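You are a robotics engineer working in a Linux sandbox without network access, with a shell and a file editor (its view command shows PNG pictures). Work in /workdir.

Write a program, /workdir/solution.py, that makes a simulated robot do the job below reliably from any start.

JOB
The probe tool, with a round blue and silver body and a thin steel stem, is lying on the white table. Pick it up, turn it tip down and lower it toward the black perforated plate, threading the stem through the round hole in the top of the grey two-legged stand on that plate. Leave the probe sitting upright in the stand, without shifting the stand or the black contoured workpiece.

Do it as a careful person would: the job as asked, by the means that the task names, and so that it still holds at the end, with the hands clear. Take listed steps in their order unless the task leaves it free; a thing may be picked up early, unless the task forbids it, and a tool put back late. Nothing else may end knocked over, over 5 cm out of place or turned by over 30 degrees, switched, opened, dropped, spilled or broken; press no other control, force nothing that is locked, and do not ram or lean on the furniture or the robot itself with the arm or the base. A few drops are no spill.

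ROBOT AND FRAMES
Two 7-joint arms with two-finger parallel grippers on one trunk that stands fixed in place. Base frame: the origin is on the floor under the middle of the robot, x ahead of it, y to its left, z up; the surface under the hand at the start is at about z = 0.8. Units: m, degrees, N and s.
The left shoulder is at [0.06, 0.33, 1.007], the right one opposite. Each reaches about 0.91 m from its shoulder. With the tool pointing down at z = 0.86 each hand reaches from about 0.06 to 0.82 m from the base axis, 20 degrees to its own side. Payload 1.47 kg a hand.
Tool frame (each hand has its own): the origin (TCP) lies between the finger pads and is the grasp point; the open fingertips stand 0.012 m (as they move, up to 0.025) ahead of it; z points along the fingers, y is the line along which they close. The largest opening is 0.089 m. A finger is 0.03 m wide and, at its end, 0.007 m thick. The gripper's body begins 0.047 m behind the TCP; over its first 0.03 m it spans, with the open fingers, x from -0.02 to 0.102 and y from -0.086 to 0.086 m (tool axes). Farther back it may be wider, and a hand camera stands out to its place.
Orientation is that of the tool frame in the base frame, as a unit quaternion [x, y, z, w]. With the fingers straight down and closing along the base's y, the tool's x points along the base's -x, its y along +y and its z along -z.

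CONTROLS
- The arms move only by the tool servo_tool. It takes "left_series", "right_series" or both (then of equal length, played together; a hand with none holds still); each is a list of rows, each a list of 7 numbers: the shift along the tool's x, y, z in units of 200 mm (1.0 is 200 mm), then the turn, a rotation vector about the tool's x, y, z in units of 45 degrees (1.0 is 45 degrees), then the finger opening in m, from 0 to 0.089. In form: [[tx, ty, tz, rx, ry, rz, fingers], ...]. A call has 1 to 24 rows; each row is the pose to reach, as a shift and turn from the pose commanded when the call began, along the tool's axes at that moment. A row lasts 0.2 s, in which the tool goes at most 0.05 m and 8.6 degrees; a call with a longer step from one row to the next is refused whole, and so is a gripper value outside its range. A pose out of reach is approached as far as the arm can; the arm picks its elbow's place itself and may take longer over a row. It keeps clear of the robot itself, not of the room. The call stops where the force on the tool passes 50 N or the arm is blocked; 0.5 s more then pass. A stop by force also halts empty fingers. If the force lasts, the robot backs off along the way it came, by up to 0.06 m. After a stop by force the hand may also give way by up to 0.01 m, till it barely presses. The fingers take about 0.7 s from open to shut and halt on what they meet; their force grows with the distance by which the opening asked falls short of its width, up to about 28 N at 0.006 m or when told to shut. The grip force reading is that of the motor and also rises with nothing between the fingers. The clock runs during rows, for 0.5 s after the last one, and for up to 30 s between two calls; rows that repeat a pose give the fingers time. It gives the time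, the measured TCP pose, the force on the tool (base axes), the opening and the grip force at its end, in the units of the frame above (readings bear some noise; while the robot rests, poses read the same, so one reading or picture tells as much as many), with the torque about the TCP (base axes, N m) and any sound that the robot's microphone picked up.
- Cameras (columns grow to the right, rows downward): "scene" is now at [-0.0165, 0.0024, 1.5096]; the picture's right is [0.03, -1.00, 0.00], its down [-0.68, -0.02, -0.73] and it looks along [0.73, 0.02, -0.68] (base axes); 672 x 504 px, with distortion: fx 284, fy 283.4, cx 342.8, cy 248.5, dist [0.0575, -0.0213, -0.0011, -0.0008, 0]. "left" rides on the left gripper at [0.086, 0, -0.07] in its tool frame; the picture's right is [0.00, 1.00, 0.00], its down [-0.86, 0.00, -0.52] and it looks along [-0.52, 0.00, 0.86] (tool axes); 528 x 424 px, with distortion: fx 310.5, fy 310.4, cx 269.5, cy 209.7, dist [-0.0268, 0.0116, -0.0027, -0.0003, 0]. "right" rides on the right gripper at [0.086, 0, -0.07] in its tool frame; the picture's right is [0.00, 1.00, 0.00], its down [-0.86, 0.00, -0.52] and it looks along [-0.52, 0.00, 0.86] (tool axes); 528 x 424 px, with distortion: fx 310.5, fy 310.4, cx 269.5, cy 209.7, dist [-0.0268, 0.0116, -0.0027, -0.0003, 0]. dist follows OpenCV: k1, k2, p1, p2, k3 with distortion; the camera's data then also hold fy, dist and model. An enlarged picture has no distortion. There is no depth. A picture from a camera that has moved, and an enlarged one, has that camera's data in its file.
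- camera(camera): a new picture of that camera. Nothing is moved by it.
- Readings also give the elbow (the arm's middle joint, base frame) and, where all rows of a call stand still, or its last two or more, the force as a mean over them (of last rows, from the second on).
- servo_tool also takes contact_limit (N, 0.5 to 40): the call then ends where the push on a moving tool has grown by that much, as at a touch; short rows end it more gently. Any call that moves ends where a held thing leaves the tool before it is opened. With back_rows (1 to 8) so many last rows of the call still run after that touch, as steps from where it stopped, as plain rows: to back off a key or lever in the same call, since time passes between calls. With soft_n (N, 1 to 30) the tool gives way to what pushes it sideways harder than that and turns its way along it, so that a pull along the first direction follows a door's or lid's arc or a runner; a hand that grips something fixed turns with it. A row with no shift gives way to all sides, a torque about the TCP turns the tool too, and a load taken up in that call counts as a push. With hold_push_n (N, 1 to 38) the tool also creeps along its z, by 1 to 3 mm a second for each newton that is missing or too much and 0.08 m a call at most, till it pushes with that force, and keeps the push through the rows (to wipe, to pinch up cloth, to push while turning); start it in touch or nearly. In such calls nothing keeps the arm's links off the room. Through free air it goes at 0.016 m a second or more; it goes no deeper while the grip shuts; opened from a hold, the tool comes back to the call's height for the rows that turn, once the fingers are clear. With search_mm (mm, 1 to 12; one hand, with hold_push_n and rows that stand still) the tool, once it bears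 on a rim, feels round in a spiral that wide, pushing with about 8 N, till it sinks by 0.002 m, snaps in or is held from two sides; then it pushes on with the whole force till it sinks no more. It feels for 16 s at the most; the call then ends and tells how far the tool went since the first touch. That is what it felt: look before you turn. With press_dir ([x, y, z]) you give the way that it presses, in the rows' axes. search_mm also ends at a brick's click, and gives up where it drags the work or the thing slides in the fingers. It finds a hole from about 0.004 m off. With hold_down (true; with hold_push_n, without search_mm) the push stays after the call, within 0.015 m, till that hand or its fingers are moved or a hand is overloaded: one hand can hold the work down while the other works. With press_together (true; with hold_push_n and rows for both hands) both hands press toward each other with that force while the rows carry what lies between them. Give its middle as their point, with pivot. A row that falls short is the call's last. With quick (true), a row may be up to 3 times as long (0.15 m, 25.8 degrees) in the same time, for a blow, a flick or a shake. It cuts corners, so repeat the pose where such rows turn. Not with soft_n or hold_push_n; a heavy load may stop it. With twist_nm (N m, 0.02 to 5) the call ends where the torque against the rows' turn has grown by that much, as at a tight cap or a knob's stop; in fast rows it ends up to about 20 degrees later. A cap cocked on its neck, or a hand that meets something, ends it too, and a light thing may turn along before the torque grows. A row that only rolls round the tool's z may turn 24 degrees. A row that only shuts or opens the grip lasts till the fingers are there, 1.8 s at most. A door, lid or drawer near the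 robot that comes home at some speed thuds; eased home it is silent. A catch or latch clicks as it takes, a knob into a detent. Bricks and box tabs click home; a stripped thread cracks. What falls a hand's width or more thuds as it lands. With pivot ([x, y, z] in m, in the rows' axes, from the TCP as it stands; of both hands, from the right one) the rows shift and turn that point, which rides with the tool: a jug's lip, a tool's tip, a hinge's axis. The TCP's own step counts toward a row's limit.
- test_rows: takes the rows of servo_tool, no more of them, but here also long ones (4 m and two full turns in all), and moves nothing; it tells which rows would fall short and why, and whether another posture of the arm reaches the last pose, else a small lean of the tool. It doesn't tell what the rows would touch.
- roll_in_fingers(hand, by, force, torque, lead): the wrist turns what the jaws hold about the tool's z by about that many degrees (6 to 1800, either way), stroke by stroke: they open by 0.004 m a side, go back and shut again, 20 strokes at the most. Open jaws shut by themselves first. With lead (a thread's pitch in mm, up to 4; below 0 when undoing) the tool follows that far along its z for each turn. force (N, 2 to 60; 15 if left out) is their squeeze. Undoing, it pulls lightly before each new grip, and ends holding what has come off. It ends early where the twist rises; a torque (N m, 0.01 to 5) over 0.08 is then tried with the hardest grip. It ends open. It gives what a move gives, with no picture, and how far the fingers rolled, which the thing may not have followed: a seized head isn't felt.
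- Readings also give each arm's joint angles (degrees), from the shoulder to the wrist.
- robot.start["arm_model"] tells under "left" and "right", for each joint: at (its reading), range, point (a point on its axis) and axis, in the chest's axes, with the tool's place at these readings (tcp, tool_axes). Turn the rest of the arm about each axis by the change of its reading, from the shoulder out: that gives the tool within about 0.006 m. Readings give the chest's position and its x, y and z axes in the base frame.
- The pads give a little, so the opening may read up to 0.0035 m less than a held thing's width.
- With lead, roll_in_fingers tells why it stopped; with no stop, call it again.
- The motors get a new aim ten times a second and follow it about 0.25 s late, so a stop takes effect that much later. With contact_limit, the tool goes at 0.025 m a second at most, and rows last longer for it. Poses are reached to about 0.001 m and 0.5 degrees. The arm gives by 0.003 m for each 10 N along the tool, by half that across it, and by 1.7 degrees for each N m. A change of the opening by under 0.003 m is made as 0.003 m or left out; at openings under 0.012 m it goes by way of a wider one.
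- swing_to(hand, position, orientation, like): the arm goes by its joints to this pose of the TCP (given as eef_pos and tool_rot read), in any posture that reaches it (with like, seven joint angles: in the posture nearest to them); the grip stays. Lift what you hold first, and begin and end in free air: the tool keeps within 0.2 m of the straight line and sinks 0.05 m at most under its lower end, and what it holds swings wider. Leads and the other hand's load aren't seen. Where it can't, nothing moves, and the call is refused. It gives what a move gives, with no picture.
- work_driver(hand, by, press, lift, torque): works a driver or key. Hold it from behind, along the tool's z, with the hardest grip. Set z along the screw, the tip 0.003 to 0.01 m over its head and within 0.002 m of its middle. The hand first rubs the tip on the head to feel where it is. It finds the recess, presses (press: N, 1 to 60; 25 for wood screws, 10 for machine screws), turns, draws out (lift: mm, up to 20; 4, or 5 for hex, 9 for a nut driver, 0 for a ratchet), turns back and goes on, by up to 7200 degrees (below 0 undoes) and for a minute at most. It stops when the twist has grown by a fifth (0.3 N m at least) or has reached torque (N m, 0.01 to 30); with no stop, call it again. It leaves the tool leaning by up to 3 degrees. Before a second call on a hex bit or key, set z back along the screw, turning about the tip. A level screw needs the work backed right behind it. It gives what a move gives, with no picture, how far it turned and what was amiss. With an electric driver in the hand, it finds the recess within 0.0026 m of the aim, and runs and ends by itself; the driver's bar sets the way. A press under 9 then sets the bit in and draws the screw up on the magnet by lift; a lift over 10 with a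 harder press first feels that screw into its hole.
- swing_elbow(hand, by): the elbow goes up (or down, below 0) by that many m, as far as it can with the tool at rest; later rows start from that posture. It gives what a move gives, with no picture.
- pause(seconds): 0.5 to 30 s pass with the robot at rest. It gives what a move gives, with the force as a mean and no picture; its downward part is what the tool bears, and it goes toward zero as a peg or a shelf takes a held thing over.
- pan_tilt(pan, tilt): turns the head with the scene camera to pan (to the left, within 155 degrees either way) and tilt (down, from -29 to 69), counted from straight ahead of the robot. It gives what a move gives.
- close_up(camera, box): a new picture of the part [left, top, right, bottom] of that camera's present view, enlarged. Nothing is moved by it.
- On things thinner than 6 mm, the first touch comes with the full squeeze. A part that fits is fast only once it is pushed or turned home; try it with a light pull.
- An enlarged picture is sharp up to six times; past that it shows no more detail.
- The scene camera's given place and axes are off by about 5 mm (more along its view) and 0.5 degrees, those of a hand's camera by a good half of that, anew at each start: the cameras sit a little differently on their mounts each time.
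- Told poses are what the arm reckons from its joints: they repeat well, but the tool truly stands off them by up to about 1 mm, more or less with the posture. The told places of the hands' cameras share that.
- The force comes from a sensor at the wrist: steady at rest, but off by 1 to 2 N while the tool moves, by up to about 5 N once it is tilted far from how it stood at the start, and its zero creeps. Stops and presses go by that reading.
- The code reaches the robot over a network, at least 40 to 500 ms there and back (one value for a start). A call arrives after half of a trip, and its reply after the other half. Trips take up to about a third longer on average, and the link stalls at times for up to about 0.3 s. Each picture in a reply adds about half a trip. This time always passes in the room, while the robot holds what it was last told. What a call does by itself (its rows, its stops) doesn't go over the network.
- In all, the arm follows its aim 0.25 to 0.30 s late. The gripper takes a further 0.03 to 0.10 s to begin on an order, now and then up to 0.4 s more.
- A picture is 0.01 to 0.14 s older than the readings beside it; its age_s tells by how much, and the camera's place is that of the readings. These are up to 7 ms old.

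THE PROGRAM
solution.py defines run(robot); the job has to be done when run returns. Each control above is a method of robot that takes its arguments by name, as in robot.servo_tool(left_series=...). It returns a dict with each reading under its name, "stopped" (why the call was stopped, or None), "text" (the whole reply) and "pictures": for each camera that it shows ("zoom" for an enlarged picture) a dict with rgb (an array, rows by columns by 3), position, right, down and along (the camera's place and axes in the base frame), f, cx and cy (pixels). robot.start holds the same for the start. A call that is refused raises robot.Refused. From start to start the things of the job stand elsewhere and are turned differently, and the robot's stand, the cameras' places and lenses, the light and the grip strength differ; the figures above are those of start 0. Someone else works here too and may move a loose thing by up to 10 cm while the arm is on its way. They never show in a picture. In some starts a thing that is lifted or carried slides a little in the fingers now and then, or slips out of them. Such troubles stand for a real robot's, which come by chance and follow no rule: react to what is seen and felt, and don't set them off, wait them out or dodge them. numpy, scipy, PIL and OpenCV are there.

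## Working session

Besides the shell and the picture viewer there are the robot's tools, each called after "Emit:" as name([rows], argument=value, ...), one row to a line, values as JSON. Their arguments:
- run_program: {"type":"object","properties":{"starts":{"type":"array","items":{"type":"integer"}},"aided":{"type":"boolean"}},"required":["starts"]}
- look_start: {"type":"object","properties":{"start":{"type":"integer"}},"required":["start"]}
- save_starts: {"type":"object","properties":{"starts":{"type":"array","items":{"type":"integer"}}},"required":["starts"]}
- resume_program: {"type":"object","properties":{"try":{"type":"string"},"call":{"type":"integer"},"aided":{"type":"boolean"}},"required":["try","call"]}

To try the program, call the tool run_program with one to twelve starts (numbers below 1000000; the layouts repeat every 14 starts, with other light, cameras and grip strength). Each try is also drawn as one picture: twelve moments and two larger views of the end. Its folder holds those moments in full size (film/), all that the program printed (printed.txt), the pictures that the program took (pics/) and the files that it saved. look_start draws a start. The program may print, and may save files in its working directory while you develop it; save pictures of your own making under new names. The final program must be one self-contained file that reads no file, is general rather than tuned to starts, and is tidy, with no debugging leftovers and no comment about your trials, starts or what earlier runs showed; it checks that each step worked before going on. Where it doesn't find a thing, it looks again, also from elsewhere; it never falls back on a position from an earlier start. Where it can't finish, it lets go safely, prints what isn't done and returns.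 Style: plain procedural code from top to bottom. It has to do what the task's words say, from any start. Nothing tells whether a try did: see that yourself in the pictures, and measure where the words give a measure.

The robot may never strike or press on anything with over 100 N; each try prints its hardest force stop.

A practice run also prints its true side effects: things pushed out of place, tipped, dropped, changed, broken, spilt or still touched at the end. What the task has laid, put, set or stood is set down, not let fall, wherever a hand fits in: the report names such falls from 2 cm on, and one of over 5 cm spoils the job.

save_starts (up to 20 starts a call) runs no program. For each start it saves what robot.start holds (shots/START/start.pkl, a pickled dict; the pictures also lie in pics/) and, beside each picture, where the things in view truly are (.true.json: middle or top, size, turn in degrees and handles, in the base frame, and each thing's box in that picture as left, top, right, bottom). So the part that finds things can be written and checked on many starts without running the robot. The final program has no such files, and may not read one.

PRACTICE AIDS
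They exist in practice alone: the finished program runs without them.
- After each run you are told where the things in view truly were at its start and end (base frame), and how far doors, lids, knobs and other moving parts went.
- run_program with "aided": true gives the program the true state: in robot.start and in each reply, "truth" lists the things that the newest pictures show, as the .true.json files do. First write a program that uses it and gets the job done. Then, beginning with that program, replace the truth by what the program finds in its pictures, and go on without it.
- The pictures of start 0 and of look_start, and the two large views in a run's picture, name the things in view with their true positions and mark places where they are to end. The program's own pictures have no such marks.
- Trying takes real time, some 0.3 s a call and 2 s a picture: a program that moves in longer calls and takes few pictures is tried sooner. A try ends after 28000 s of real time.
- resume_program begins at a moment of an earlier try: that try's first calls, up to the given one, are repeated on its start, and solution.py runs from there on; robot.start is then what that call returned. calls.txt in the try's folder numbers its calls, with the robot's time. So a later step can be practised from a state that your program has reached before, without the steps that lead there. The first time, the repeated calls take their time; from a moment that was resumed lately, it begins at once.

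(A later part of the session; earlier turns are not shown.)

View /workdir/pics/a.png

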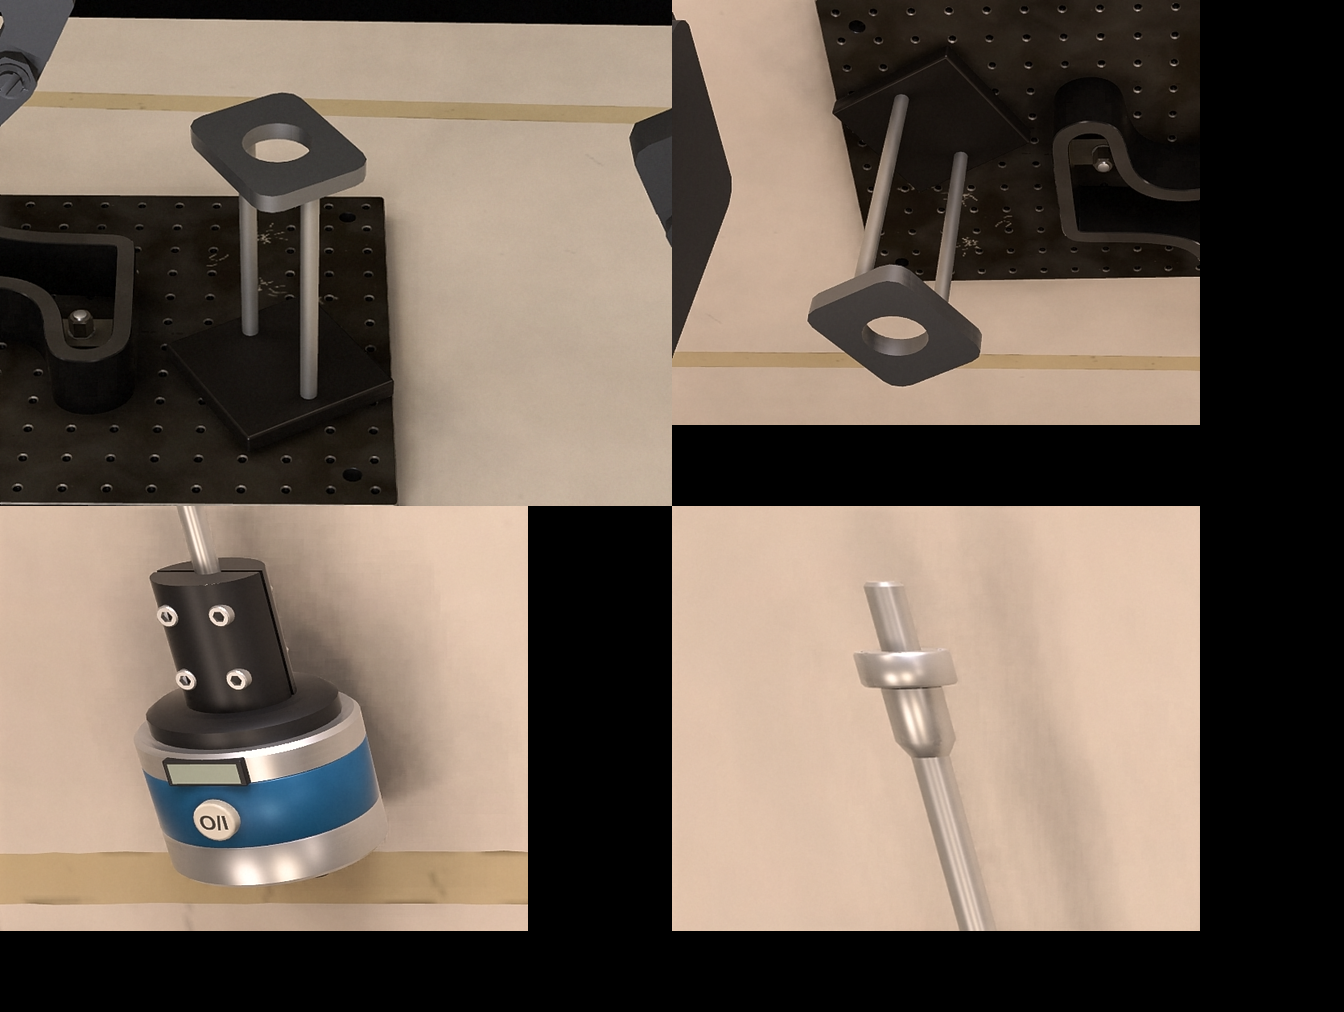

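View /workdir/runs/002_start0/pics/002_zoom.png

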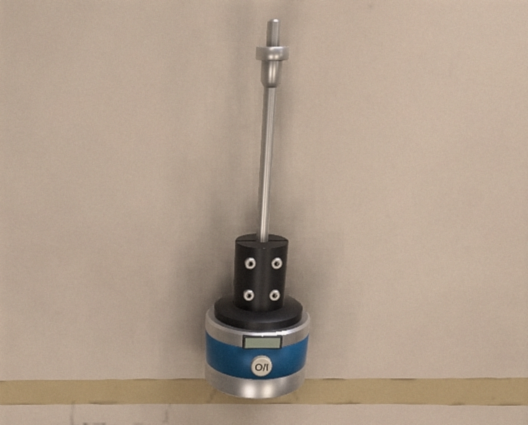

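```bash
cd /workdir && cat > dev/kin.py << 'EOF'
import numpy as np, pickle
from scipy.spatial.transform import Rotation as Rot
from scipy.optimize import least_squares
def fk(m, q, chest=np.array([0,0,1.007])):
    R=np.eye(3); t=np.zeros(3); pts=[]
    for a,p,qi,q0 in zip(m['axis'],m['point'],q,m['at']):
        a=np.array(a)/np.linalg.norm(a); p=np.array(p)
        pts.append(R@p+t+chest)
        Ri=Rot.from_rotvec(a*np.radians(qi-q0)).as_matrix()
        t=t+R@(p-Ri@p); R=R@Ri
    return R@np.array(m['tcp'])+t+chest, R@np.array(m['tool_axes']).T, np.array(pts)
def ik(m,p,R,q0,w=1e-5):
    lo,hi=np.array(m['range']).T
    def f(q):
        a,B,_=fk(m,q)
        return np.r_[a-p,0.2*Rot.from_matrix(B@R.T).as_rotvec(),w*(q-q0)]
    s=least_squares(f,np.clip(q0,lo+4,hi-4),bounds=(lo+3,hi-3))
    return s.x,np.linalg.norm(s.fun[:6])
if __name__=='__main__':
    np.set_printoptions(precision=4,suppress=True,linewidth=150)
    s=pickle.load(open('shots/0/start.pkl','rb'))
    for h in ('left','right'):
        m=s['arm_model'][h]
        print(h,*fk(m,np.zeros(7)),sep='\n')
    m=s['arm_model']['left']
    rng=np.random.default_rng(0)
    for z in (1.007,1.17):
      for yaw in (10,0,-10,-16,-25,-35,-45):
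        zt=np.array([np.cos(np.radians(yaw)),np.sin(np.radians(yaw)),0]); x=np.array([0,0,1.]); R=np.c_[x,np.cross(zt,x),zt]
        best=None
        for k in range(6):
            q,e=ik(m,np.array([0.912,0.083,z]),R,np.array([20,-80,0,30,0,20,0])+rng.normal(size=7)*[10,10,60,10,60,30,60],1e-6)
            if best is None or (round(e,4),-q[3])<best[0]: best=((round(e,4),-q[3]),q)
        print(z,yaw,best[0],best[1].round(0))
EOF
python3 dev/kin.py
```

```text
left
[-0.0409  0.33    1.8894]
[[-1.  0.  0.]
 [-0. -1. -0.]
 [ 0. -0.  1.]]
[[ 0.06    0.33    1.007 ]
 [ 0.06    0.33    1.007 ]
 [ 0.06    0.33    1.3   ]
 [ 0.1125  0.33    1.3   ]
 [ 0.035   0.3299  1.6426]
 [ 0.035   0.3299  1.6426]
 [-0.041   0.33    1.7396]]
right
[-0.041  -0.33    1.8893]
[[-1.      0.0002 -0.    ]
 [-0.0002 -1.      0.    ]
 [-0.      0.      1.    ]]
[[ 0.06   -0.33    1.007 ]
 [ 0.06   -0.33    1.007 ]
 [ 0.0599 -0.33    1.3   ]
 [ 0.1125 -0.33    1.3   ]
 [ 0.0349 -0.33    1.6425]
 [ 0.0349 -0.33    1.6425]
 [-0.0411 -0.33    1.7395]]
1.007 10 (np.float64(0.0), np.float64(-47.89616818291031)) [ -3.  95. 101.  48. 172.  54.  85.]
1.007 0 (np.float64(0.0), np.float64(-51.05066301243052)) [ 172.  -80. -109.   51. -169.   41.  102.]
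1.007 -10 (np.float64(0.0), np.float64(-46.32736079456769)) [-145.  -90.   88.   46.   -1.  -22.   93.]
1.007 -16 (np.float64(0.0), np.float64(-36.28807210211781)) [-154.  -94.   70.   36.   -0.  -25.  111.]
1.007 -25 (np.float64(0.0), np.float64(-48.209421594829756)) [-138.  -79.  110.   48.  172.   29. -105.]
1.007 -35 (np.float64(0.0), np.float64(-51.20314083865142)) [-140.  -83.  103.   51.  172.   45.  -98.]
1.007 -45 (np.float64(0.0), np.float64(-43.91518990083708)) [-151.  -76.  125.   44.  153.   53. -105.]
1.17 10 (np.float64(0.0013), np.float64(-22.90371705156653)) [ 30.  75. -73.  23.  -0.  19.  67.]
1.17 0 (np.float64(0.0), np.float64(-37.040099233807005)) [ 33.  70. -62.  37.  -3.   1.  59.]
1.17 -10 (np.float64(0.0), np.float64(-34.8101800899419)) [ 25.  68. -32.  35.   9.  -8.  21.]
1.17 -16 (np.float64(0.0), np.float64(-31.313891917865135)) [ 15.  67.  -4.  31. -16.  -9.  19.]
1.17 -25 (np.float64(0.0), np.float64(-36.16472669446853)) [  4.  68.  44.  36.  -7.  -7. -33.]
1.17 -35 (np.float64(0.0), np.float64(-33.24885879196566)) [ -2.  77.  78.  33. -28.   7. -44.]
1.17 -45 (np.float64(0.0043), np.float64(-22.89394168911798)) [  1.  75.  75.  23.  -0.  22. -69.]
```

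```bash
cd /workdir && cat > solution.py << 'EOF'
import numpy as np
def run(robot):
    r = robot.servo_tool(left_series=[[0,0,0.1,0,0,0,0.089]])
    print(r['text']); print(r.keys(), r['pictures'].keys())
    r = robot.test_rows(left_series=[[-2.5,0,0.1,0,0,0,0.089]])
    print(r)
    r = robot.camera(camera="left")
    print(r['text'], r.keys())
    r = robot.pause(seconds=0.5)
    print(r['text'], r.keys())
    r = robot.pan_tilt(pan=0,tilt=45)
    print(r['text'], r.keys(), r['pictures'].keys())
EOF
```

```text
(no output)
```

Emit:
run_program(starts=[0], aided=true)

```text
start 0: the program ran to its end; ended at 4 s after 5 calls; force stops 0; side effects: none; picture: runs/003_start0/film.png
truly, at the start (base frame, m): probe tool middle [0.391, -0.1, 0.832], turned -90.0 degrees; probe stand middle [0.813, 0.042, 0.898], turned -148.0 degrees; black contour workpiece middle [0.87, 0.22, 0.836], turned -89.0 degrees; probe power button middle [0.466, -0.1, 0.865], slid to -0.0 (shut 0.0, open 0.002); probe roller middle [0.305, -0.1, 0.832], turned to -0.0 degrees (shut 0.0, open 360.0)
truly, at the end (base frame, m): probe tool middle [0.391, -0.1, 0.832], turned -90.0 degrees; probe stand middle [0.813, 0.042, 0.898], turned -148.0 degrees; black contour workpiece middle [0.87, 0.22, 0.836], turned -89.0 degrees; probe power button middle [0.466, -0.1, 0.865], slid to -0.0 (shut 0.0, open 0.002); probe roller middle [0.305, -0.1, 0.832], turned to -0.0 degrees (shut 0.0, open 360.0)
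truly, parts that move: probe power button slides from 0 (shut) to 2 (open) mm: -0 at the start, -0 to -0 on the way, -0 at the end; probe roller turns from 0 (shut) to 360 (open) degrees: -0 at the start, -0 to -0 on the way, -0 at the end
['stopped', 'text', 'taken', 'truth', 'pictures'])
time: 2.9
left_eef_pos: [0.3592, 0.1547, 1.2234]
left_tool_rot: [0.0, 1.0, 0.0, 0.0]
left_contact_force: [-0.2, -0.3, -0.3]
left_mean force: [-0.1, -0.39, -0.19]
left_moment: [0.05, -0.03, 0.01]
left_gripper_width: 0.0888
left_finger_force: 0.1
left_joint angles: [58.2, -19.0, -19.9, 91.5, -6.6, 106.3, -142.6]
left_elbow: [0.05, 0.381, 1.2999]
right_eef_pos: [0.3622, -0.1483, 1.2022]
right_tool_rot: [-0.001, 1.0, 0.0, 0.0]
right_contact_force: [0.0, 0.0, 0.0]
right_mean force: [-0.02, -0.02, -0.02]
right_moment: [0.0, 0.0, 0.0]
right_gripper_width: 0.0888
right_finger_force: 0.1
right_joint angles: [64.9, -20.8, -24.3, 96.1, -8.6, 102.8, -139.9]
right_elbow: [0.0539, -0.393, 1.2981]
chest position: [-0.0, -0.0, 1.0069]
chest axes: [[1.0, 0.0, 0.0], [0.0, 1.0, 0.0], [0.0, 0.0, 1.0]]
head pan, tilt: [1.6, 42.9] dict_keys(['stopped', 'text', 'time', 'left_eef_pos', 'left_tool_rot', 'left_contact_force', 'left_mean force', 'left_moment', 'left_gripper_width', 'left_finger_force', 'left_joint angles', 'left_elbow', 'right_eef_pos', 'right_tool_rot', 'right_contact_force', 'right_mean force', 'right_moment', 'right_gripper_width', 'right_finger_force', 'right_joint angles', 'right_elbow', 'chest position', 'chest axes', 'head pan, tilt', 'truth', 'pictures'])
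time: 4.2
left_eef_pos: [0.3593, 0.1547, 1.2234]
left_tool_rot: [0.0, 1.0, 0.0, 0.0]
left_contact_force: [-0.3, -0.4, 0.0]
left_moment: [0.07, -0.04, 0.02]
left_gripper_width: 0.0888
left_finger_force: 0.1
left_joint angles: [58.2, -19.0, -19.9, 91.5, -6.6, 106.3, -142.6]
left_elbow: [0.05, 0.381, 1.2999]
right_eef_pos: [0.3622, -0.1483, 1.2022]
right_tool_rot: [-0.001, 1.0, 0.0, 0.0]
right_contact_force: [-0.1, 0.0, 0.0]
right_moment: [0.01, -0.01, 0.0]
right_gripper_width: 0.0888
right_finger_force: 0.1
right_joint angles: [64.9, -20.8, -24.3, 96.1, -8.6, 102.8, -139.9]
right_elbow: [0.0539, -0.393, 1.2981]
chest position: [-0.0, -0.0, 1.0069]
chest axes: [[1.0, 0.0, 0.0], [0.0, 1.0, 0.0], [0.0, 0.0, 1.0]]
head pan, tilt: [-0.1, 45.1] dict_keys(['stopped', 'text', 'time', 'left_eef_pos', 'left_tool_rot', 'left_contact_force', 'left_moment', 'left_gripper_width', 'left_finger_force', 'left_joint angles', 'left_elbow', 'right_eef_pos', 'right_tool_rot', 'right_contact_force', 'right_moment', 'right_gripper_width', 'right_finger_force', 'right_joint angles', 'right_elbow', 'chest position', 'chest axes', 'head pan, tilt', 'truth', 'pictures']) dict_keys([])
```

```bash
cd /workdir && head -60 runs/003_start0/printed.txt | cut -c1-900 | sed -n '18,30p'; cat runs/003_start0/calls.txt; ls runs/003_start0/pics
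```

```text
left joints allow a turn about the tool's z of: [90.0, -330.0]
chest position: [-0.0, -0.0, 1.0069]
chest axes: [[1.0, 0.0, 0.0], [0.0, 1.0, 0.0], [0.0, 0.0, 1.0]]
head pan, tilt: [1.6, 42.9]
dict_keys(['stopped', 'text', 'time', 'left_eef_pos', 'left_tool_rot', 'left_contact_force', 'left_moment', 'left_gripper_width', 'left_finger_force', 'left_joint angles', 'left_elbow', 'right_eef_pos', 'right_tool_rot', 'right_contact_force', 'right_moment', 'right_gripper_width', 'right_finger_force', 'right_joint angles', 'right_elbow', "left joints allow a turn about the tool's z of", 'chest position', 'chest axes', 'head pan, tilt', 'truth', 'pictures']) dict_keys([])
{'stopped': None, 'text': 'left hand would fall short: row 1 (row 1: the arm is stretched; short by 0.289 m and 0.0 degrees; no clear posture reaches the last pose from here)', 'left hand would fall short': 'row 1 (row 1: the arm is stretched; short by 0.289 m and 0.0 degrees; no clear posture reaches the last pose from here)', 'truth': [{'name': 'probe tool', 'centre': [0.391, -0.1, 0.832], 'size': [0.063, 0.064, 0.203], 'yaw': -90.0, 'tilt': 90, 'foot_top_z': [0.8, 0.864]}, {'name': 'probe stand', 'centre': [0.813, 0.042, 0.898], 'size': [0.1, 0.1, 0.164], 'yaw': -148.0, 'tilt': 0, 'foot_top_z': [0.816, 0.98]}, {'name': 'black contour workpiece', 'centre': [0.87, 0.22, 0.836], 'size': [0.184, 0.191, 0.04], 'yaw': -89.0, 'tilt': 0, 'foot_top_z': [0.816, 0.856]}, {'name': 'probe power button', 'centre': [0.466, -0.1, 0.865], 'handles': [[0.466, -0.1, 0.867]], 'moves': 'slides', 'axis': [
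taken dict_keys(['stopped', 'text', 'taken', 'truth', 'pictures'])
time: 2.9
left_eef_pos: [0.3592, 0.1547, 1.2234]
left_tool_rot: [0.0, 1.0, 0.0, 0.0]
left_contact_force: [-0.2, -0.3, -0.3]
left_mean force: [-0.1, -0.39, -0.19]
left_moment: [0.05, -0.03, 0.01]
1 0.9 s servo_tool
2 1.2 s test_rows
3 1.4 s camera
4 2.9 s pause
5 4.2 s pan_tilt
000_left.json
000_left.png
000_right.json
000_right.png
000_scene.json
000_scene.png
003_left.json
003_left.png
```

```bash
cd /workdir && cat > dev/lib0.py << 'EOF'
import pickle
import numpy as np
from scipy.spatial.transform import Rotation as Rot
np.set_printoptions(precision=4,suppress=True,linewidth=170)
S={}
def unit(v):
    v=np.asarray(v,float); return v/np.linalg.norm(v)
def note(r):
    for k,v in r.items():
        if k not in ('pictures','text'): S[k]=v
    return r
def pose(h):
    return np.array(S[h+'_eef_pos']),Rot.from_quat(S[h+'_tool_rot']).as_matrix()
def frame(z,x):
    z=unit(z); x=unit(np.asarray(x,float)-np.dot(x,z)*z); return np.c_[x,np.cross(z,x),z]
def move(robot,h,p,R,grip,step=0.04,turn=7.5,rv=None,**kw):
    p0,R0=pose(h)
    d=np.asarray(p)-p0
    if rv is None: rv=Rot.from_matrix(R0.T@R).as_rotvec()
    n=max(1,int(np.ceil(max(np.linalg.norm(d)/step,np.degrees(np.linalg.norm(rv))/turn))))
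    pc,Rc=p0,R0
    for a in range(0,n,24):
        rows=[]
        for i in range(a+1,min(n,a+24)+1):
            pi=p0+d*i/n; Ri=R0@Rot.from_rotvec(rv*i/n).as_matrix()
            rows.append([*(Rc.T@(pi-pc)/0.2),*(Rot.from_matrix(Rc.T@Ri).as_rotvec()/(np.pi/4)),grip])
        pc,Rc=pi,Ri
        r=note(robot.servo_tool(**{h+'_series':[[float(v) for v in x] for x in rows]},**kw))
        if r['stopped']: break
    p1,R1=pose(h)
    print(h,'t',S['time'],'err',(p1-p)*1000,np.degrees(Rot.from_matrix(R1@R.T).as_rotvec()).round(2),'q',S[h+'_joint angles'],'F',S[h+'_contact_force'],'M',S[h+'_moment'],'w',S[h+'_gripper_width'],S[h+'_finger_force'],r['stopped'])
    return r
CAM=np.array([0.086,0,-0.07]); 
def look_pose(target,dirn,dist,up):
    a=unit(dirn); u=unit(np.asarray(up,float)-np.dot(up,a)*a)
    x=0.8554*u-0.5179*a; z=0.5179*u+0.8554*a
    R=frame(z,x)
    return np.asarray(target)-a*dist-R@CAM,R
def zoom(robot,cam,h,target,size):
    p,R=pose(h); c=R.T@(np.asarray(target)-p)-CAM
    X=c[1]; Y=-0.8554*c[0]-0.5179*c[2]; Z=-0.5179*c[0]+0.8554*c[2]
    u=269.5+310.5*X/Z; v=209.7+310.5*Y/Z; s=310.5*size/Z/2
    return robot.close_up(camera=cam,box=[int(max(0,u-s)),int(max(0,v-s)),int(min(527,u+s)),int(min(423,v+s))])
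EOF
cat dev/lib0.py > solution.py; cat >> solution.py << 'EOF'
def run(robot):
    note(robot.start)
    T={t['name']:t for t in robot.start['truth']}
    c=np.array(T['probe tool']['centre']); s=np.array(T['probe stand']['centre']); s[2]=0.98
    p,R=pose('right'); move(robot,'right',[0.42,-0.36,1.2],R,0.089)
    p,R=pose('left')
    Rg=frame([0,0,-1],[1,0,0])
    g=c+[0.074,0,0]
    move(robot,'left',g+[0,0,0.2],Rg,0.089,rv=np.array([0,0,-np.pi]))
    robot.camera(camera='left')
    zoom(robot,'left','left',c,0.22); zoom(robot,'left','left',g,0.1)
    move(robot,'left',g+[0,0,0.08],Rg,0.089)
    robot.camera(camera='left')
    pp,RR=look_pose(c,[0,1,-0.7],0.3,[0,0,1]); move(robot,'right',pp,RR,0.089)
    robot.camera(camera='right'); zoom(robot,'right','right',c,0.22);zoom(robot,'right','right',g,0.12)
    move(robot,'left',g,Rg,0.089)
    robot.camera(camera='left')
    move(robot,'left',g,Rg,0.0)
    robot.camera(camera='left');robot.camera(camera='right')
    move(robot,'left',g+[0,0,0.1],Rg,0.0)
    print(robot.camera(camera='right')['truth'])
    move(robot,'right',[0.5,-0.35,1.15],RR,0.089)
    yaw=np.radians(-10)
    Rp=frame([np.cos(yaw),np.sin(yaw),0],[0,0,1])
    move(robot,'left',[0.62,0.03,1.17],Rp,0.0)
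    robot.camera(camera='left')
    move(robot,'left',[s[0],s[1],1.175],Rp,0.0)
    pp,RR=look_pose(s+[0,0,0.05],[0.5,1,-0.5],0.3,[0,0,1]); move(robot,'right',pp,RR,0.089)
    print(robot.camera(camera='right')['truth']); zoom(robot,'right','right',s,0.12)
    robot.camera(camera='scene');robot.camera(camera='left')
    move(robot,'left',[s[0],s[1],1.06],Rp,0.0,contact_limit=3)
    print(robot.camera(camera='right')['truth']); zoom(robot,'right','right',s+[0,0,0.03],0.16)
    robot.camera(camera='scene');robot.camera(camera='left')
EOF
```

```text
(no output)
```

Emit:
run_program(starts=[0], aided=true)

```text
start 0: the program ran to its end; ended at 43 s after 32 calls; force stops 0; side effects: probe is still touched; picture: runs/004_start0/film.png
truly, at the start (base frame, m): probe tool middle [0.391, -0.1, 0.832], turned -90.0 degrees; probe stand middle [0.813, 0.042, 0.898], turned -148.0 degrees; black contour workpiece middle [0.87, 0.22, 0.836], turned -89.0 degrees; probe power button middle [0.466, -0.1, 0.865], slid to -0.0 (shut 0.0, open 0.002); probe roller middle [0.305, -0.1, 0.832], turned to -0.0 degrees (shut 0.0, open 360.0)
truly, at the end (base frame, m): probe tool middle [0.813, 0.043, 0.986], turned -100.0 degrees; probe stand middle [0.813, 0.042, 0.898], turned -148.0 degrees; black contour workpiece middle [0.87, 0.22, 0.836], turned -89.0 degrees; probe power button middle [0.78, 0.048, 1.061], slid to -0.0 (shut 0.0, open 0.002); probe roller middle [0.814, 0.043, 0.899], turned to -0.1 degrees (shut 0.0, open 360.0); hexagon clamp bolt middle [0.838, 0.162, 0.827], turned -89.0 degrees; black breadboard middle [0.85, 0.2, 0.808], turned -89.0 degrees; square clamp bolt middle [0.936, 0.264, 0.827], turned -89.0 degrees
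truly, parts that move: probe power button slides from 0 (shut) to 2 (open) mm: -0 at the start, -0 to -0 on the way, -0 at the end; probe roller turns from 0 (shut) to 360 (open) degrees: -0 at the start, -0.1 to -0 on the way, -0.1 at the end
one
[{'name': 'probe tool', 'centre': [0.813, 0.043, 1.103], 'size': [0.063, 0.064, 0.203], 'yaw': -100.0, 'tilt': 0, 'foot_top_z': [1.001, 1.205]}, {'name': 'probe stand', 'centre': [0.813, 0.042, 0.898], 'size': [0.1, 0.1, 0.164], 'yaw': -148.0, 'tilt': 0, 'foot_top_z': [0.816, 0.98]}, {'name': 'black contour workpiece', 'centre': [0.87, 0.22, 0.836], 'size': [0.184, 0.191, 0.04], 'yaw': -89.0, 'tilt': 0, 'foot_top_z': [0.816, 0.856]}, {'name': 'probe power button', 'centre': [0.78, 0.048, 1.178], 'handles': [[0.778, 0.049, 1.178]], 'moves': 'slides', 'axis': [0.99, -0.17, 0.01], 'now': -0.0, 'shut_open': [0.0, 0.002]}, {'name': 'probe roller', 'centre': [0.814, 0.043, 1.017], 'moves': 'turns', 'axis': [-0.01, 0.0, 1.0], 'pivot': [0.814, 0.043, 1.017], 'now': -0.1, 'shut_open': [0.0, 360.0]}, {'name': 'black breadboard', 'centre': [0.85, 0.2, 0.808], 'size': [0.45, 0.3, 0.016], 'yaw': -89.0, 'tilt': 0, 'foot_top_z': [0.8, 0.816]}, {'name': 'square clamp bolt', 'centre': [0.936, 0.264, 0.827], 'size': [0.017, 0.017, 0.03], 'yaw': -89.0, 'tilt': 0, 'foot_top_z': [0.812, 0.841]}]
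left t 41.1 err [ 0.   0.5 -0.2] [ 0.   -0.   -0.23] q [30.2, 37.1, -10.4, 79.0, -153.7, 26.9, 162.6] F [-1.1, -0.1, -4.1] M [-0.01, -0.02, 0.04] w 0.0632 27.6 None
[{'name': 'probe tool', 'centre': [0.813, 0.043, 0.986], 'size': [0.063, 0.064, 0.203], 'yaw': -100.0, 'tilt': 0, 'foot_top_z': [0.884, 1.087]}, {'name': 'probe stand', 'centre': [0.813, 0.042, 0.898], 'size': [0.1, 0.1, 0.164], 'yaw': -148.0, 'tilt': 0, 'foot_top_z': [0.816, 0.98]}, {'name': 'black contour workpiece', 'centre': [0.87, 0.22, 0.836], 'size': [0.184, 0.191, 0.04], 'yaw': -89.0, 'tilt': 0, 'foot_top_z': [0.816, 0.856]}, {'name': 'probe power button', 'centre': [0.78, 0.049, 1.061], 'handles': [[0.778, 0.049, 1.061]], 'moves': 'slides', 'axis': [0.98, -0.18, 0.0], 'now': -0.0, 'shut_open': [0.0, 0.002]}, {'name': 'probe roller', 'centre': [0.814, 0.043, 0.899], 'moves': 'turns', 'axis': [0.0, 0.0, 1.0], 'pivot': [0.814, 0.043, 0.899], 'now': -0.1, 'shut_open': [0.0, 360.0]}, {'name': 'hexagon clamp bolt', 'centre': [0.838, 0.162, 0.827], 'size': [0.016, 0.016, 0.03], 'yaw': -89.0, 'tilt': 0, 'foot_top_z': [0.812, 0.841]}, {'name': 'black breadboard', 'centre': [0.85, 0.2, 0.808], 'size': [0.45, 0.3, 0.016], 'yaw': -89.0, 'tilt': 0, 'foot_top_z': [0.8, 0.816]}, {'name': 'square clamp bolt', 'centre': [0.936, 0.264, 0.827], 'size': [0.017, 0.017, 0.03], 'yaw': -89.0, 'tilt': 0, 'foot_top_z': [0.812, 0.841]}]
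```

```bash
cd /workdir && grep -v '^\[{' runs/004_start0/printed.txt; ls runs/004_start0/pics | grep png | tr '\n' ' '
cat > dev/mont.py << 'EOF'
import sys,cv2,numpy as np
out=sys.argv[1]; cols=int(sys.argv[2]); sc=float(sys.argv[3])
ims=[]
for f in sys.argv[4:]:
    i=cv2.imread(f); i=cv2.resize(i,None,fx=sc,fy=sc,interpolation=cv2.INTER_AREA)
    cv2.putText(i,'/'.join([f.split('/')[-3][:14] if f.count('/')>1 else '',f.split('/')[-1][:-4]]),(3,12),0,0.42,(0,255,255),1); ims.append(i)
H=max(i.shape[0] for i in ims);W=max(i.shape[1] for i in ims)
rows=(len(ims)+cols-1)//cols
M=np.zeros((rows*H,cols*W,3),np.uint8)
for k,i in enumerate(ims): M[k//cols*H:k//cols*H+i.shape[0],k%cols*W:k%cols*W+i.shape[1]]=i
cv2.imwrite(out,M)
EOF
python3 dev/mont.py pics/a.png 3 0.9 $(ls runs/004_start0/pics/*.png | sed -n '4,15p')
```

```text
right t 1.9 err [-0.3  0.   0.4] [ 0.23  0.   -0.  ] q [59.6, -27.5, -42.9, 94.4, -18.8, 105.5, -165.3] F [0.2, 0.2, 0.0] M [-0.02, 0.02, 0.0] w 0.0888 0.0 None
left t 7.5 err [0.3 0.2 0.5] [0.   0.11 0.23] q [58.2, 24.1, -15.6, 75.2, 6.4, 81.6, 43.1] F [0.1, -0.4, 0.0] M [0.11, 0.01, 0.03] w 0.0888 0.1 None
left t 10.4 err [0.1 0.3 0.2] [-0.23 -0.23 -0.46] q [58.1, 26.3, -13.9, 91.9, 6.8, 62.5, 41.9] F [-0.3, -0.5, 0.1] M [0.07, -0.06, 0.01] w 0.0888 0.1 None
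right t 15.1 err [ 0.4     0.5219 -0.1894] [ 0.19  0.06 -0.06] q [85.6, -35.4, -116.6, 139.2, 42.2, 78.3, -142.3] F [0.8, -0.6, -1.2] M [0.18, 0.01, 0.13] w 0.0888 0.0 None
left t 17.5 err [ 0.5 -0.4  0.2] [0.11 0.11 0.11] q [57.1, 32.3, -12.4, 96.2, 8.3, 52.6, 41.5] F [0.1, -0.6, -0.3] M [0.08, 0.0, 0.01] w 0.0888 0.2 None
left t 19.9 err [-0.1 -0.5 -0.4] [0.   0.11 0.  ] q [57.1, 32.2, -12.4, 96.4, 8.4, 52.4, 41.4] F [0.4, -0.8, 0.2] M [0.12, 0.06, 0.01] w 0.0632 27.2 None
left t 22.3 err [-0.5  0.8 -0.4] [0.11 0.11 0.  ] q [58.8, 25.5, -15.0, 89.8, 7.0, 65.8, 42.4] F [-0.4, -0.6, -3.7] M [0.09, -0.1, 0.01] w 0.0632 27.5 None
right t 24.9 err [ 0.1 -0.9  0.2] [-0.04  0.06  0.17] q [85.6, -31.1, -105.2, 104.6, 50.8, 98.0, -111.0] F [1.1, -0.7, -1.4] M [0.21, 0.02, 0.17] w 0.0888 0.1 None
left t 28.3 err [-0.5  0.2 -0.5] [0.01 0.08 0.1 ] q [61.4, -2.2, -28.2, 116.9, -134.8, 33.9, 139.1] F [-0.7, 0.1, -4.4] M [-0.02, -0.03, -0.01] w 0.0632 28.2 None
left t 31.3 err [-0.2  0.7  1.6] [-0.1  -0.24  0.18] q [37.0, 35.6, -25.1, 65.5, -138.8, 9.4, 153.5] F [-0.8, -0.3, -4.2] M [-0.01, -0.02, 0.05] w 0.0632 27.5 None
right t 34.0 err [ 0.9571 -1.8858 -0.6831] [-0.52 -0.08 -0.08] q [131.9, -50.0, -111.6, 98.0, 81.2, 40.4, -135.6] F [0.5, -0.7, -2.1] M [0.25, -0.15, 0.11] w 0.0888 0.0 None
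left t 41.1 err [ 0.   0.5 -0.2] [ 0.   -0.   -0.23] q [30.2, 37.1, -10.4, 79.0, -153.7, 26.9, 162.6] F [-1.1, -0.1, -4.1] M [-0.01, -0.02, 0.04] w 0.0632 27.6 None
000_left.png 000_right.png 000_scene.png 004_left.png 005_zoom.png 006_zoom.png 008_left.png 011_right.png 012_zoom.png 013_zoom.png 015_left.png 017_left.png 019_right.png 021_right.png 025_left.png 029_right.png 030_zoom.png 031_scene.png 032_left.png 035_right.png 036_zoom.png 037_scene.png 038_left.png 
```

View /workdir/runs/004_start0/film.png

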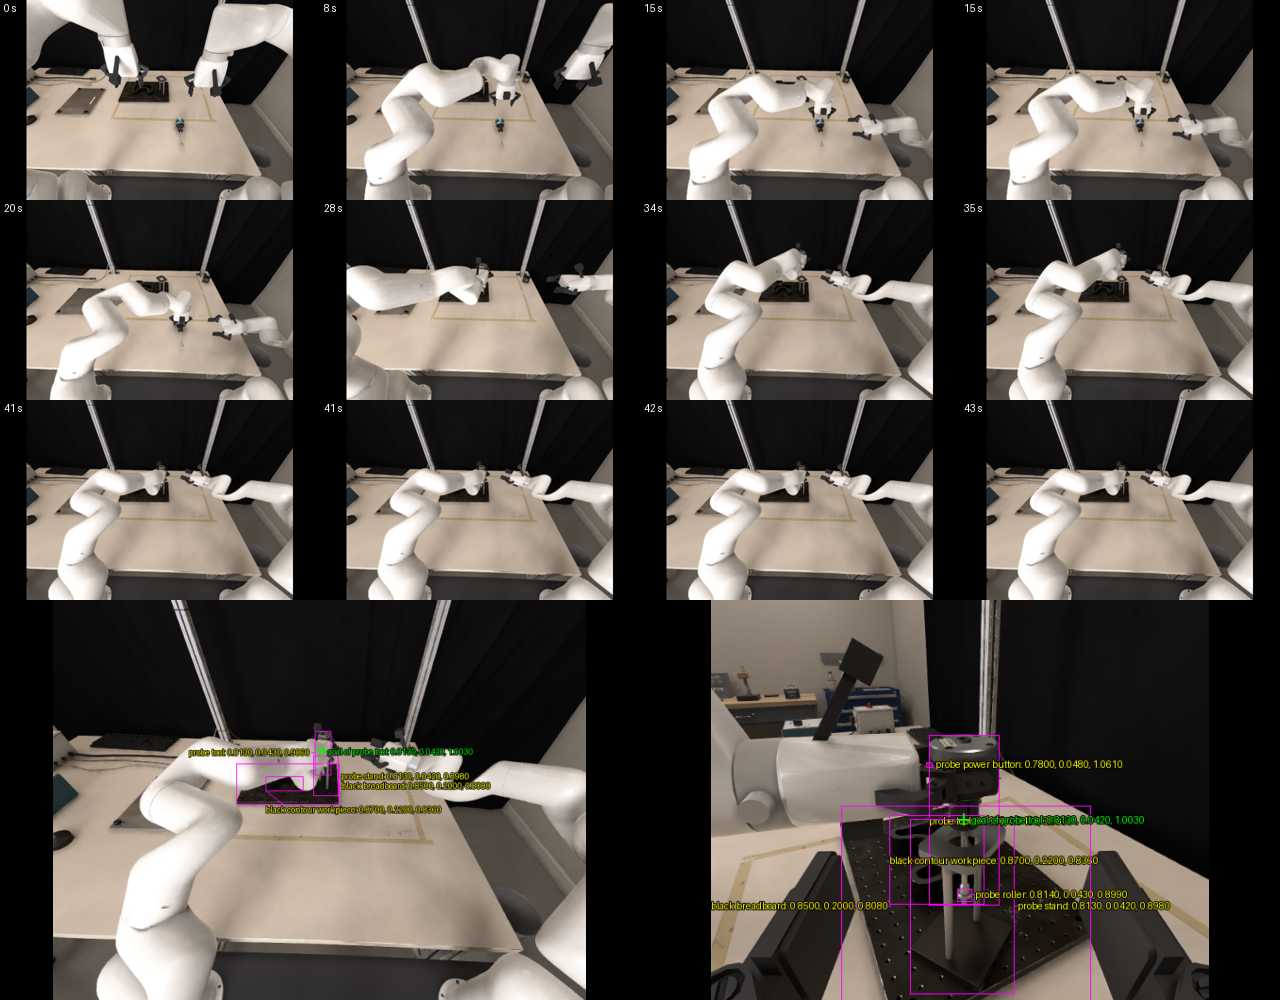

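View /workdir/pics/a.png

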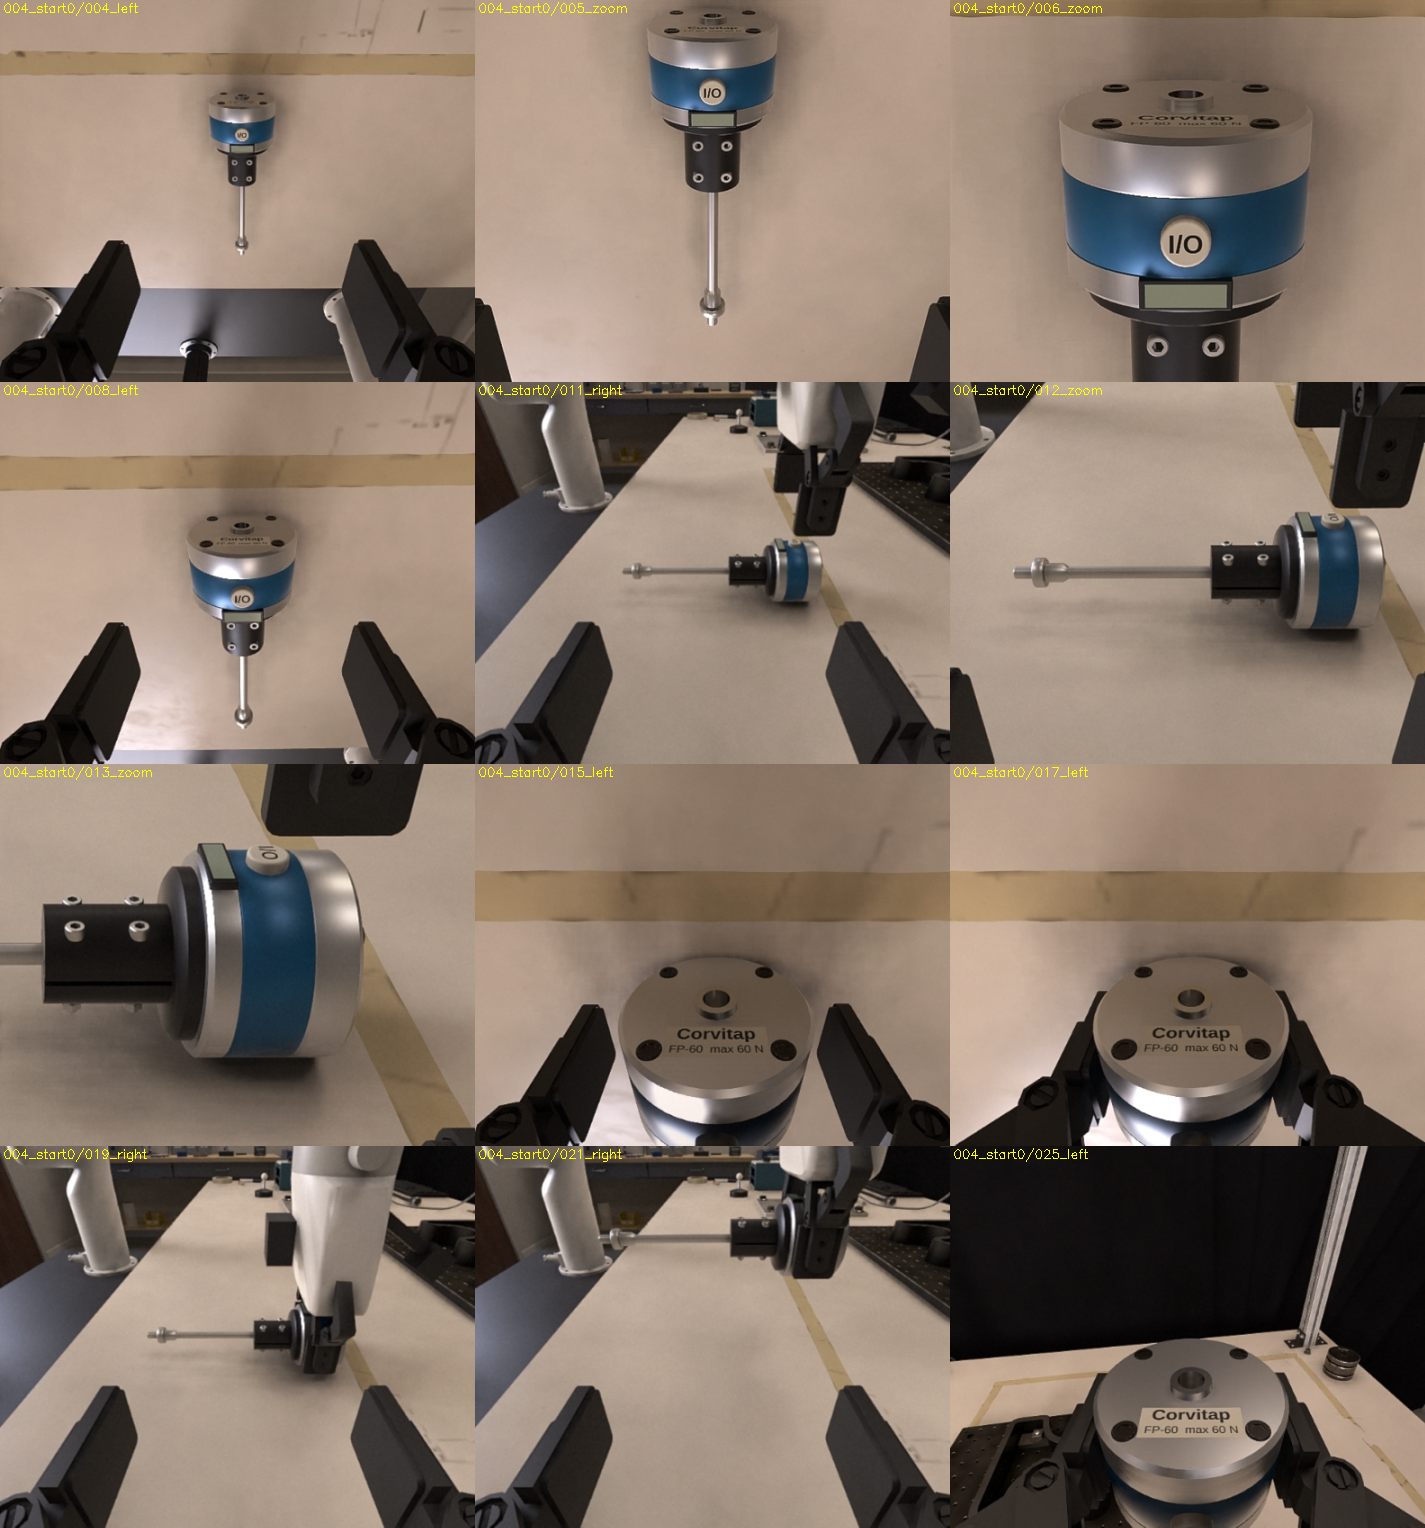

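```bash
cd /workdir && python3 dev/mont.py pics/a.png 3 0.9 runs/004_start0/pics/0{29_right,30_zoom,31_scene,35_right,36_zoom,37_scene}.png
```

```text
(no output)
```

View /workdir/pics/a.png

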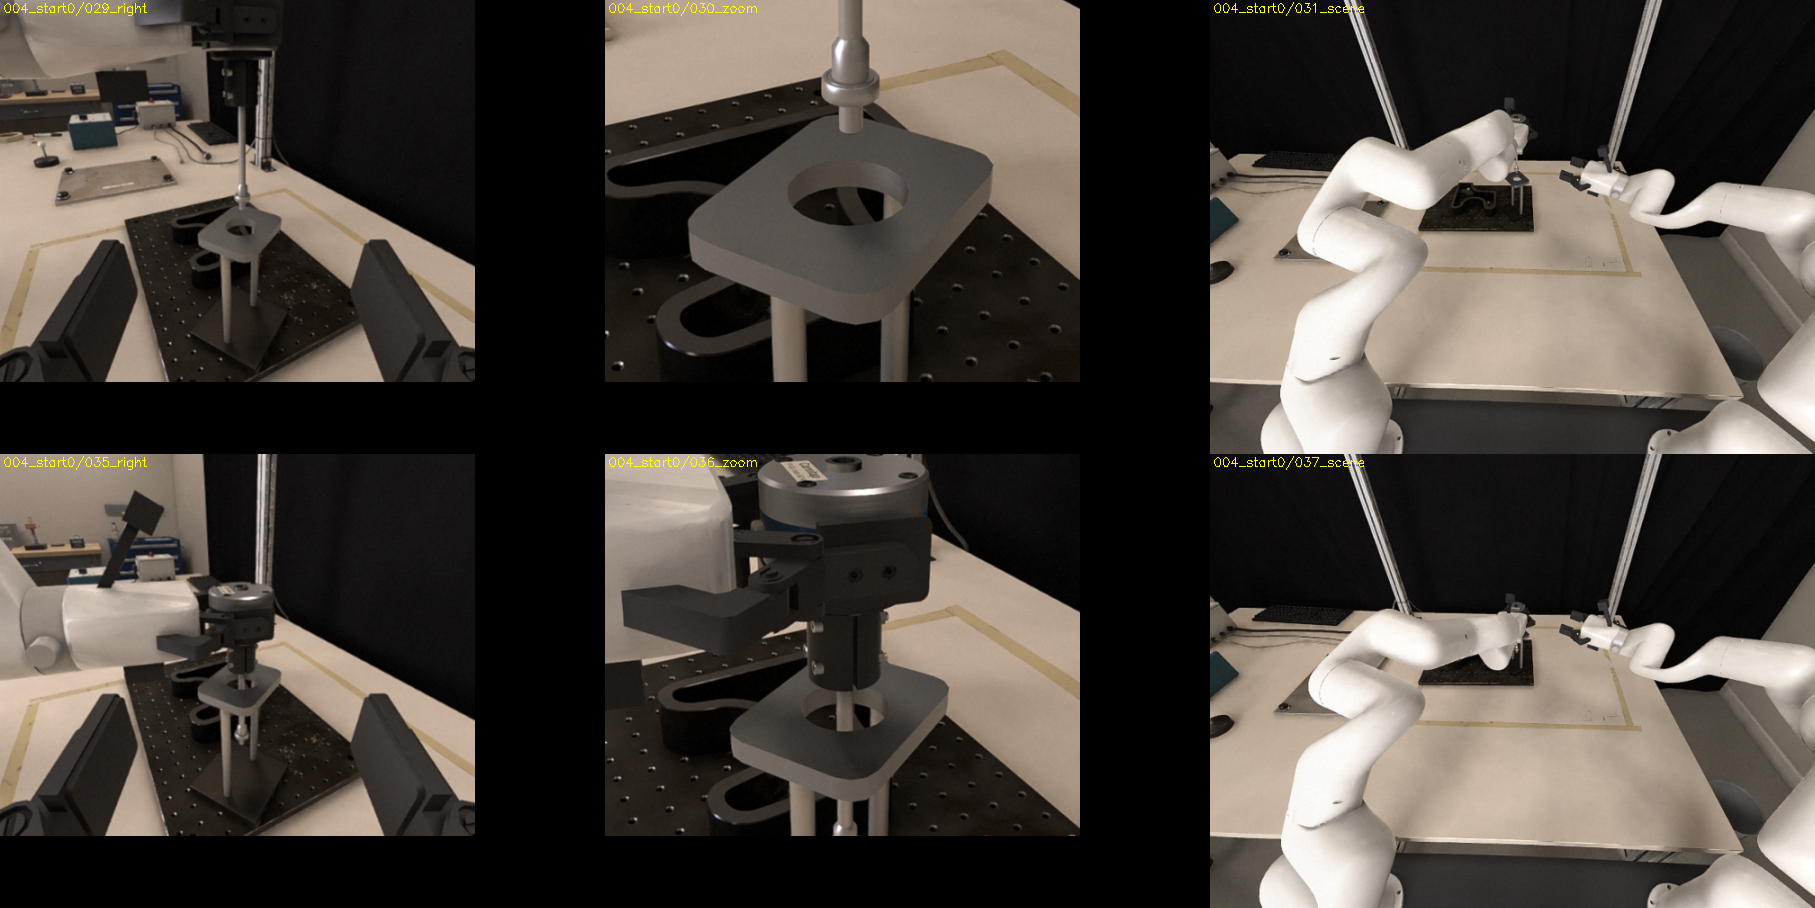

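```bash
cd /workdir && cat dev/lib0.py > solution.py; cat >> solution.py << 'EOF'
def tr():
    return {t['name']:t for t in S['truth']}
def inhand(tag):
    T=tr(); p,R=pose('left')
    if 'probe tool' in T and 'probe roller' in T:
        c=np.array(T['probe tool']['centre']); a=unit(np.array(T['probe roller']['centre'])-c)
        print('   ',tag,'body in hand',R.T@(c-0.074*a-p)*1000,'axis',R.T@a, 'stand',T.get('probe stand',{}).get('centre'))
        return c-0.074*a,a
    print('   ',tag,'no truth',list(T))
def run(robot):
    note(robot.start)
    T=tr()
    c=np.array(T['probe tool']['centre']); s=np.array(T['probe stand']['centre']); s[2]=0.98
    p,R=pose('right'); move(robot,'right',[0.42,-0.36,1.2],R,0.089)
    p,R=pose('left')
    Rg=frame([0,0,-1],[1,0,0])
    g=c+[0.074,0,0]
    move(robot,'left',g+[0,0,0.2],Rg,0.089,rv=np.array([0,0,-np.pi]))
    for h in (0.08,0.08,0.0):
        g,a=inhand('pre')
        Rg=frame([0,0,-1],-a)
        move(robot,'left',g+[0,0,h],Rg,0.089)
    inhand('at')
    move(robot,'left',g,Rg,0.0); inhand('shut')
    move(robot,'left',g+[0,0,0.1],Rg,0.0); inhand('lift')
    s=np.array(tr()['probe stand']['centre']); s[2]=0.98
    yaw=np.arctan2(s[1]-0.33,s[0]-0.06)-np.radians(10)
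    Rp=frame([np.cos(yaw),np.sin(yaw),0],[0,0,1])
    move(robot,'left',s-0.18*Rp[:,2]+[0,0,0.19],Rp,0.0); inhand('turned')
    move(robot,'left',s+[0,0,0.19],Rp,0.0); inhand('over')
    pp,RR=look_pose(s+[0,0,0.03],[0.6,1,-0.55],0.32,[0,0,1]); move(robot,'right',pp,RR,0.089)
    note(robot.camera(camera='right')); robot.camera(camera='scene')
    b,a=inhand('seen')
    s=np.array(tr()['probe stand']['centre']); s[2]=0.98
    p,R=pose('left'); off=R.T@(b-p)
    Rp=Rot.align_vectors([[0,0,-1]],[a])[0].as_matrix()@R
    move(robot,'left',s+[0,0,0.19]-Rp@off,Rp,0.0); inhand('aligned')
    move(robot,'left',s+[0,0,0.075]-Rp@off,Rp,0.0,contact_limit=3); b,a=inhand('threaded')
    p,R=pose('left'); off=R.T@(b-p)
    move(robot,'left',s+[0,0,0.075]-Rp@off,Rp,0.0); b,a=inhand('threaded')
    move(robot,'left',s+[0,0,0.018]-Rp@off,Rp,0.0,step=0.003,contact_limit=3); inhand('seated')
    note(robot.pause(seconds=0.5)); print(S['left_mean force'])
    p,R=pose('left')
    move(robot,'left',p,R,0.089); move(robot,'left',p,R,0.089); inhand('open')
    move(robot,'left',p-0.12*R[:,2]+[0,0,0.01],R,0.089)
    robot.camera(camera='right')
EOF
```

```text
(no output)
```

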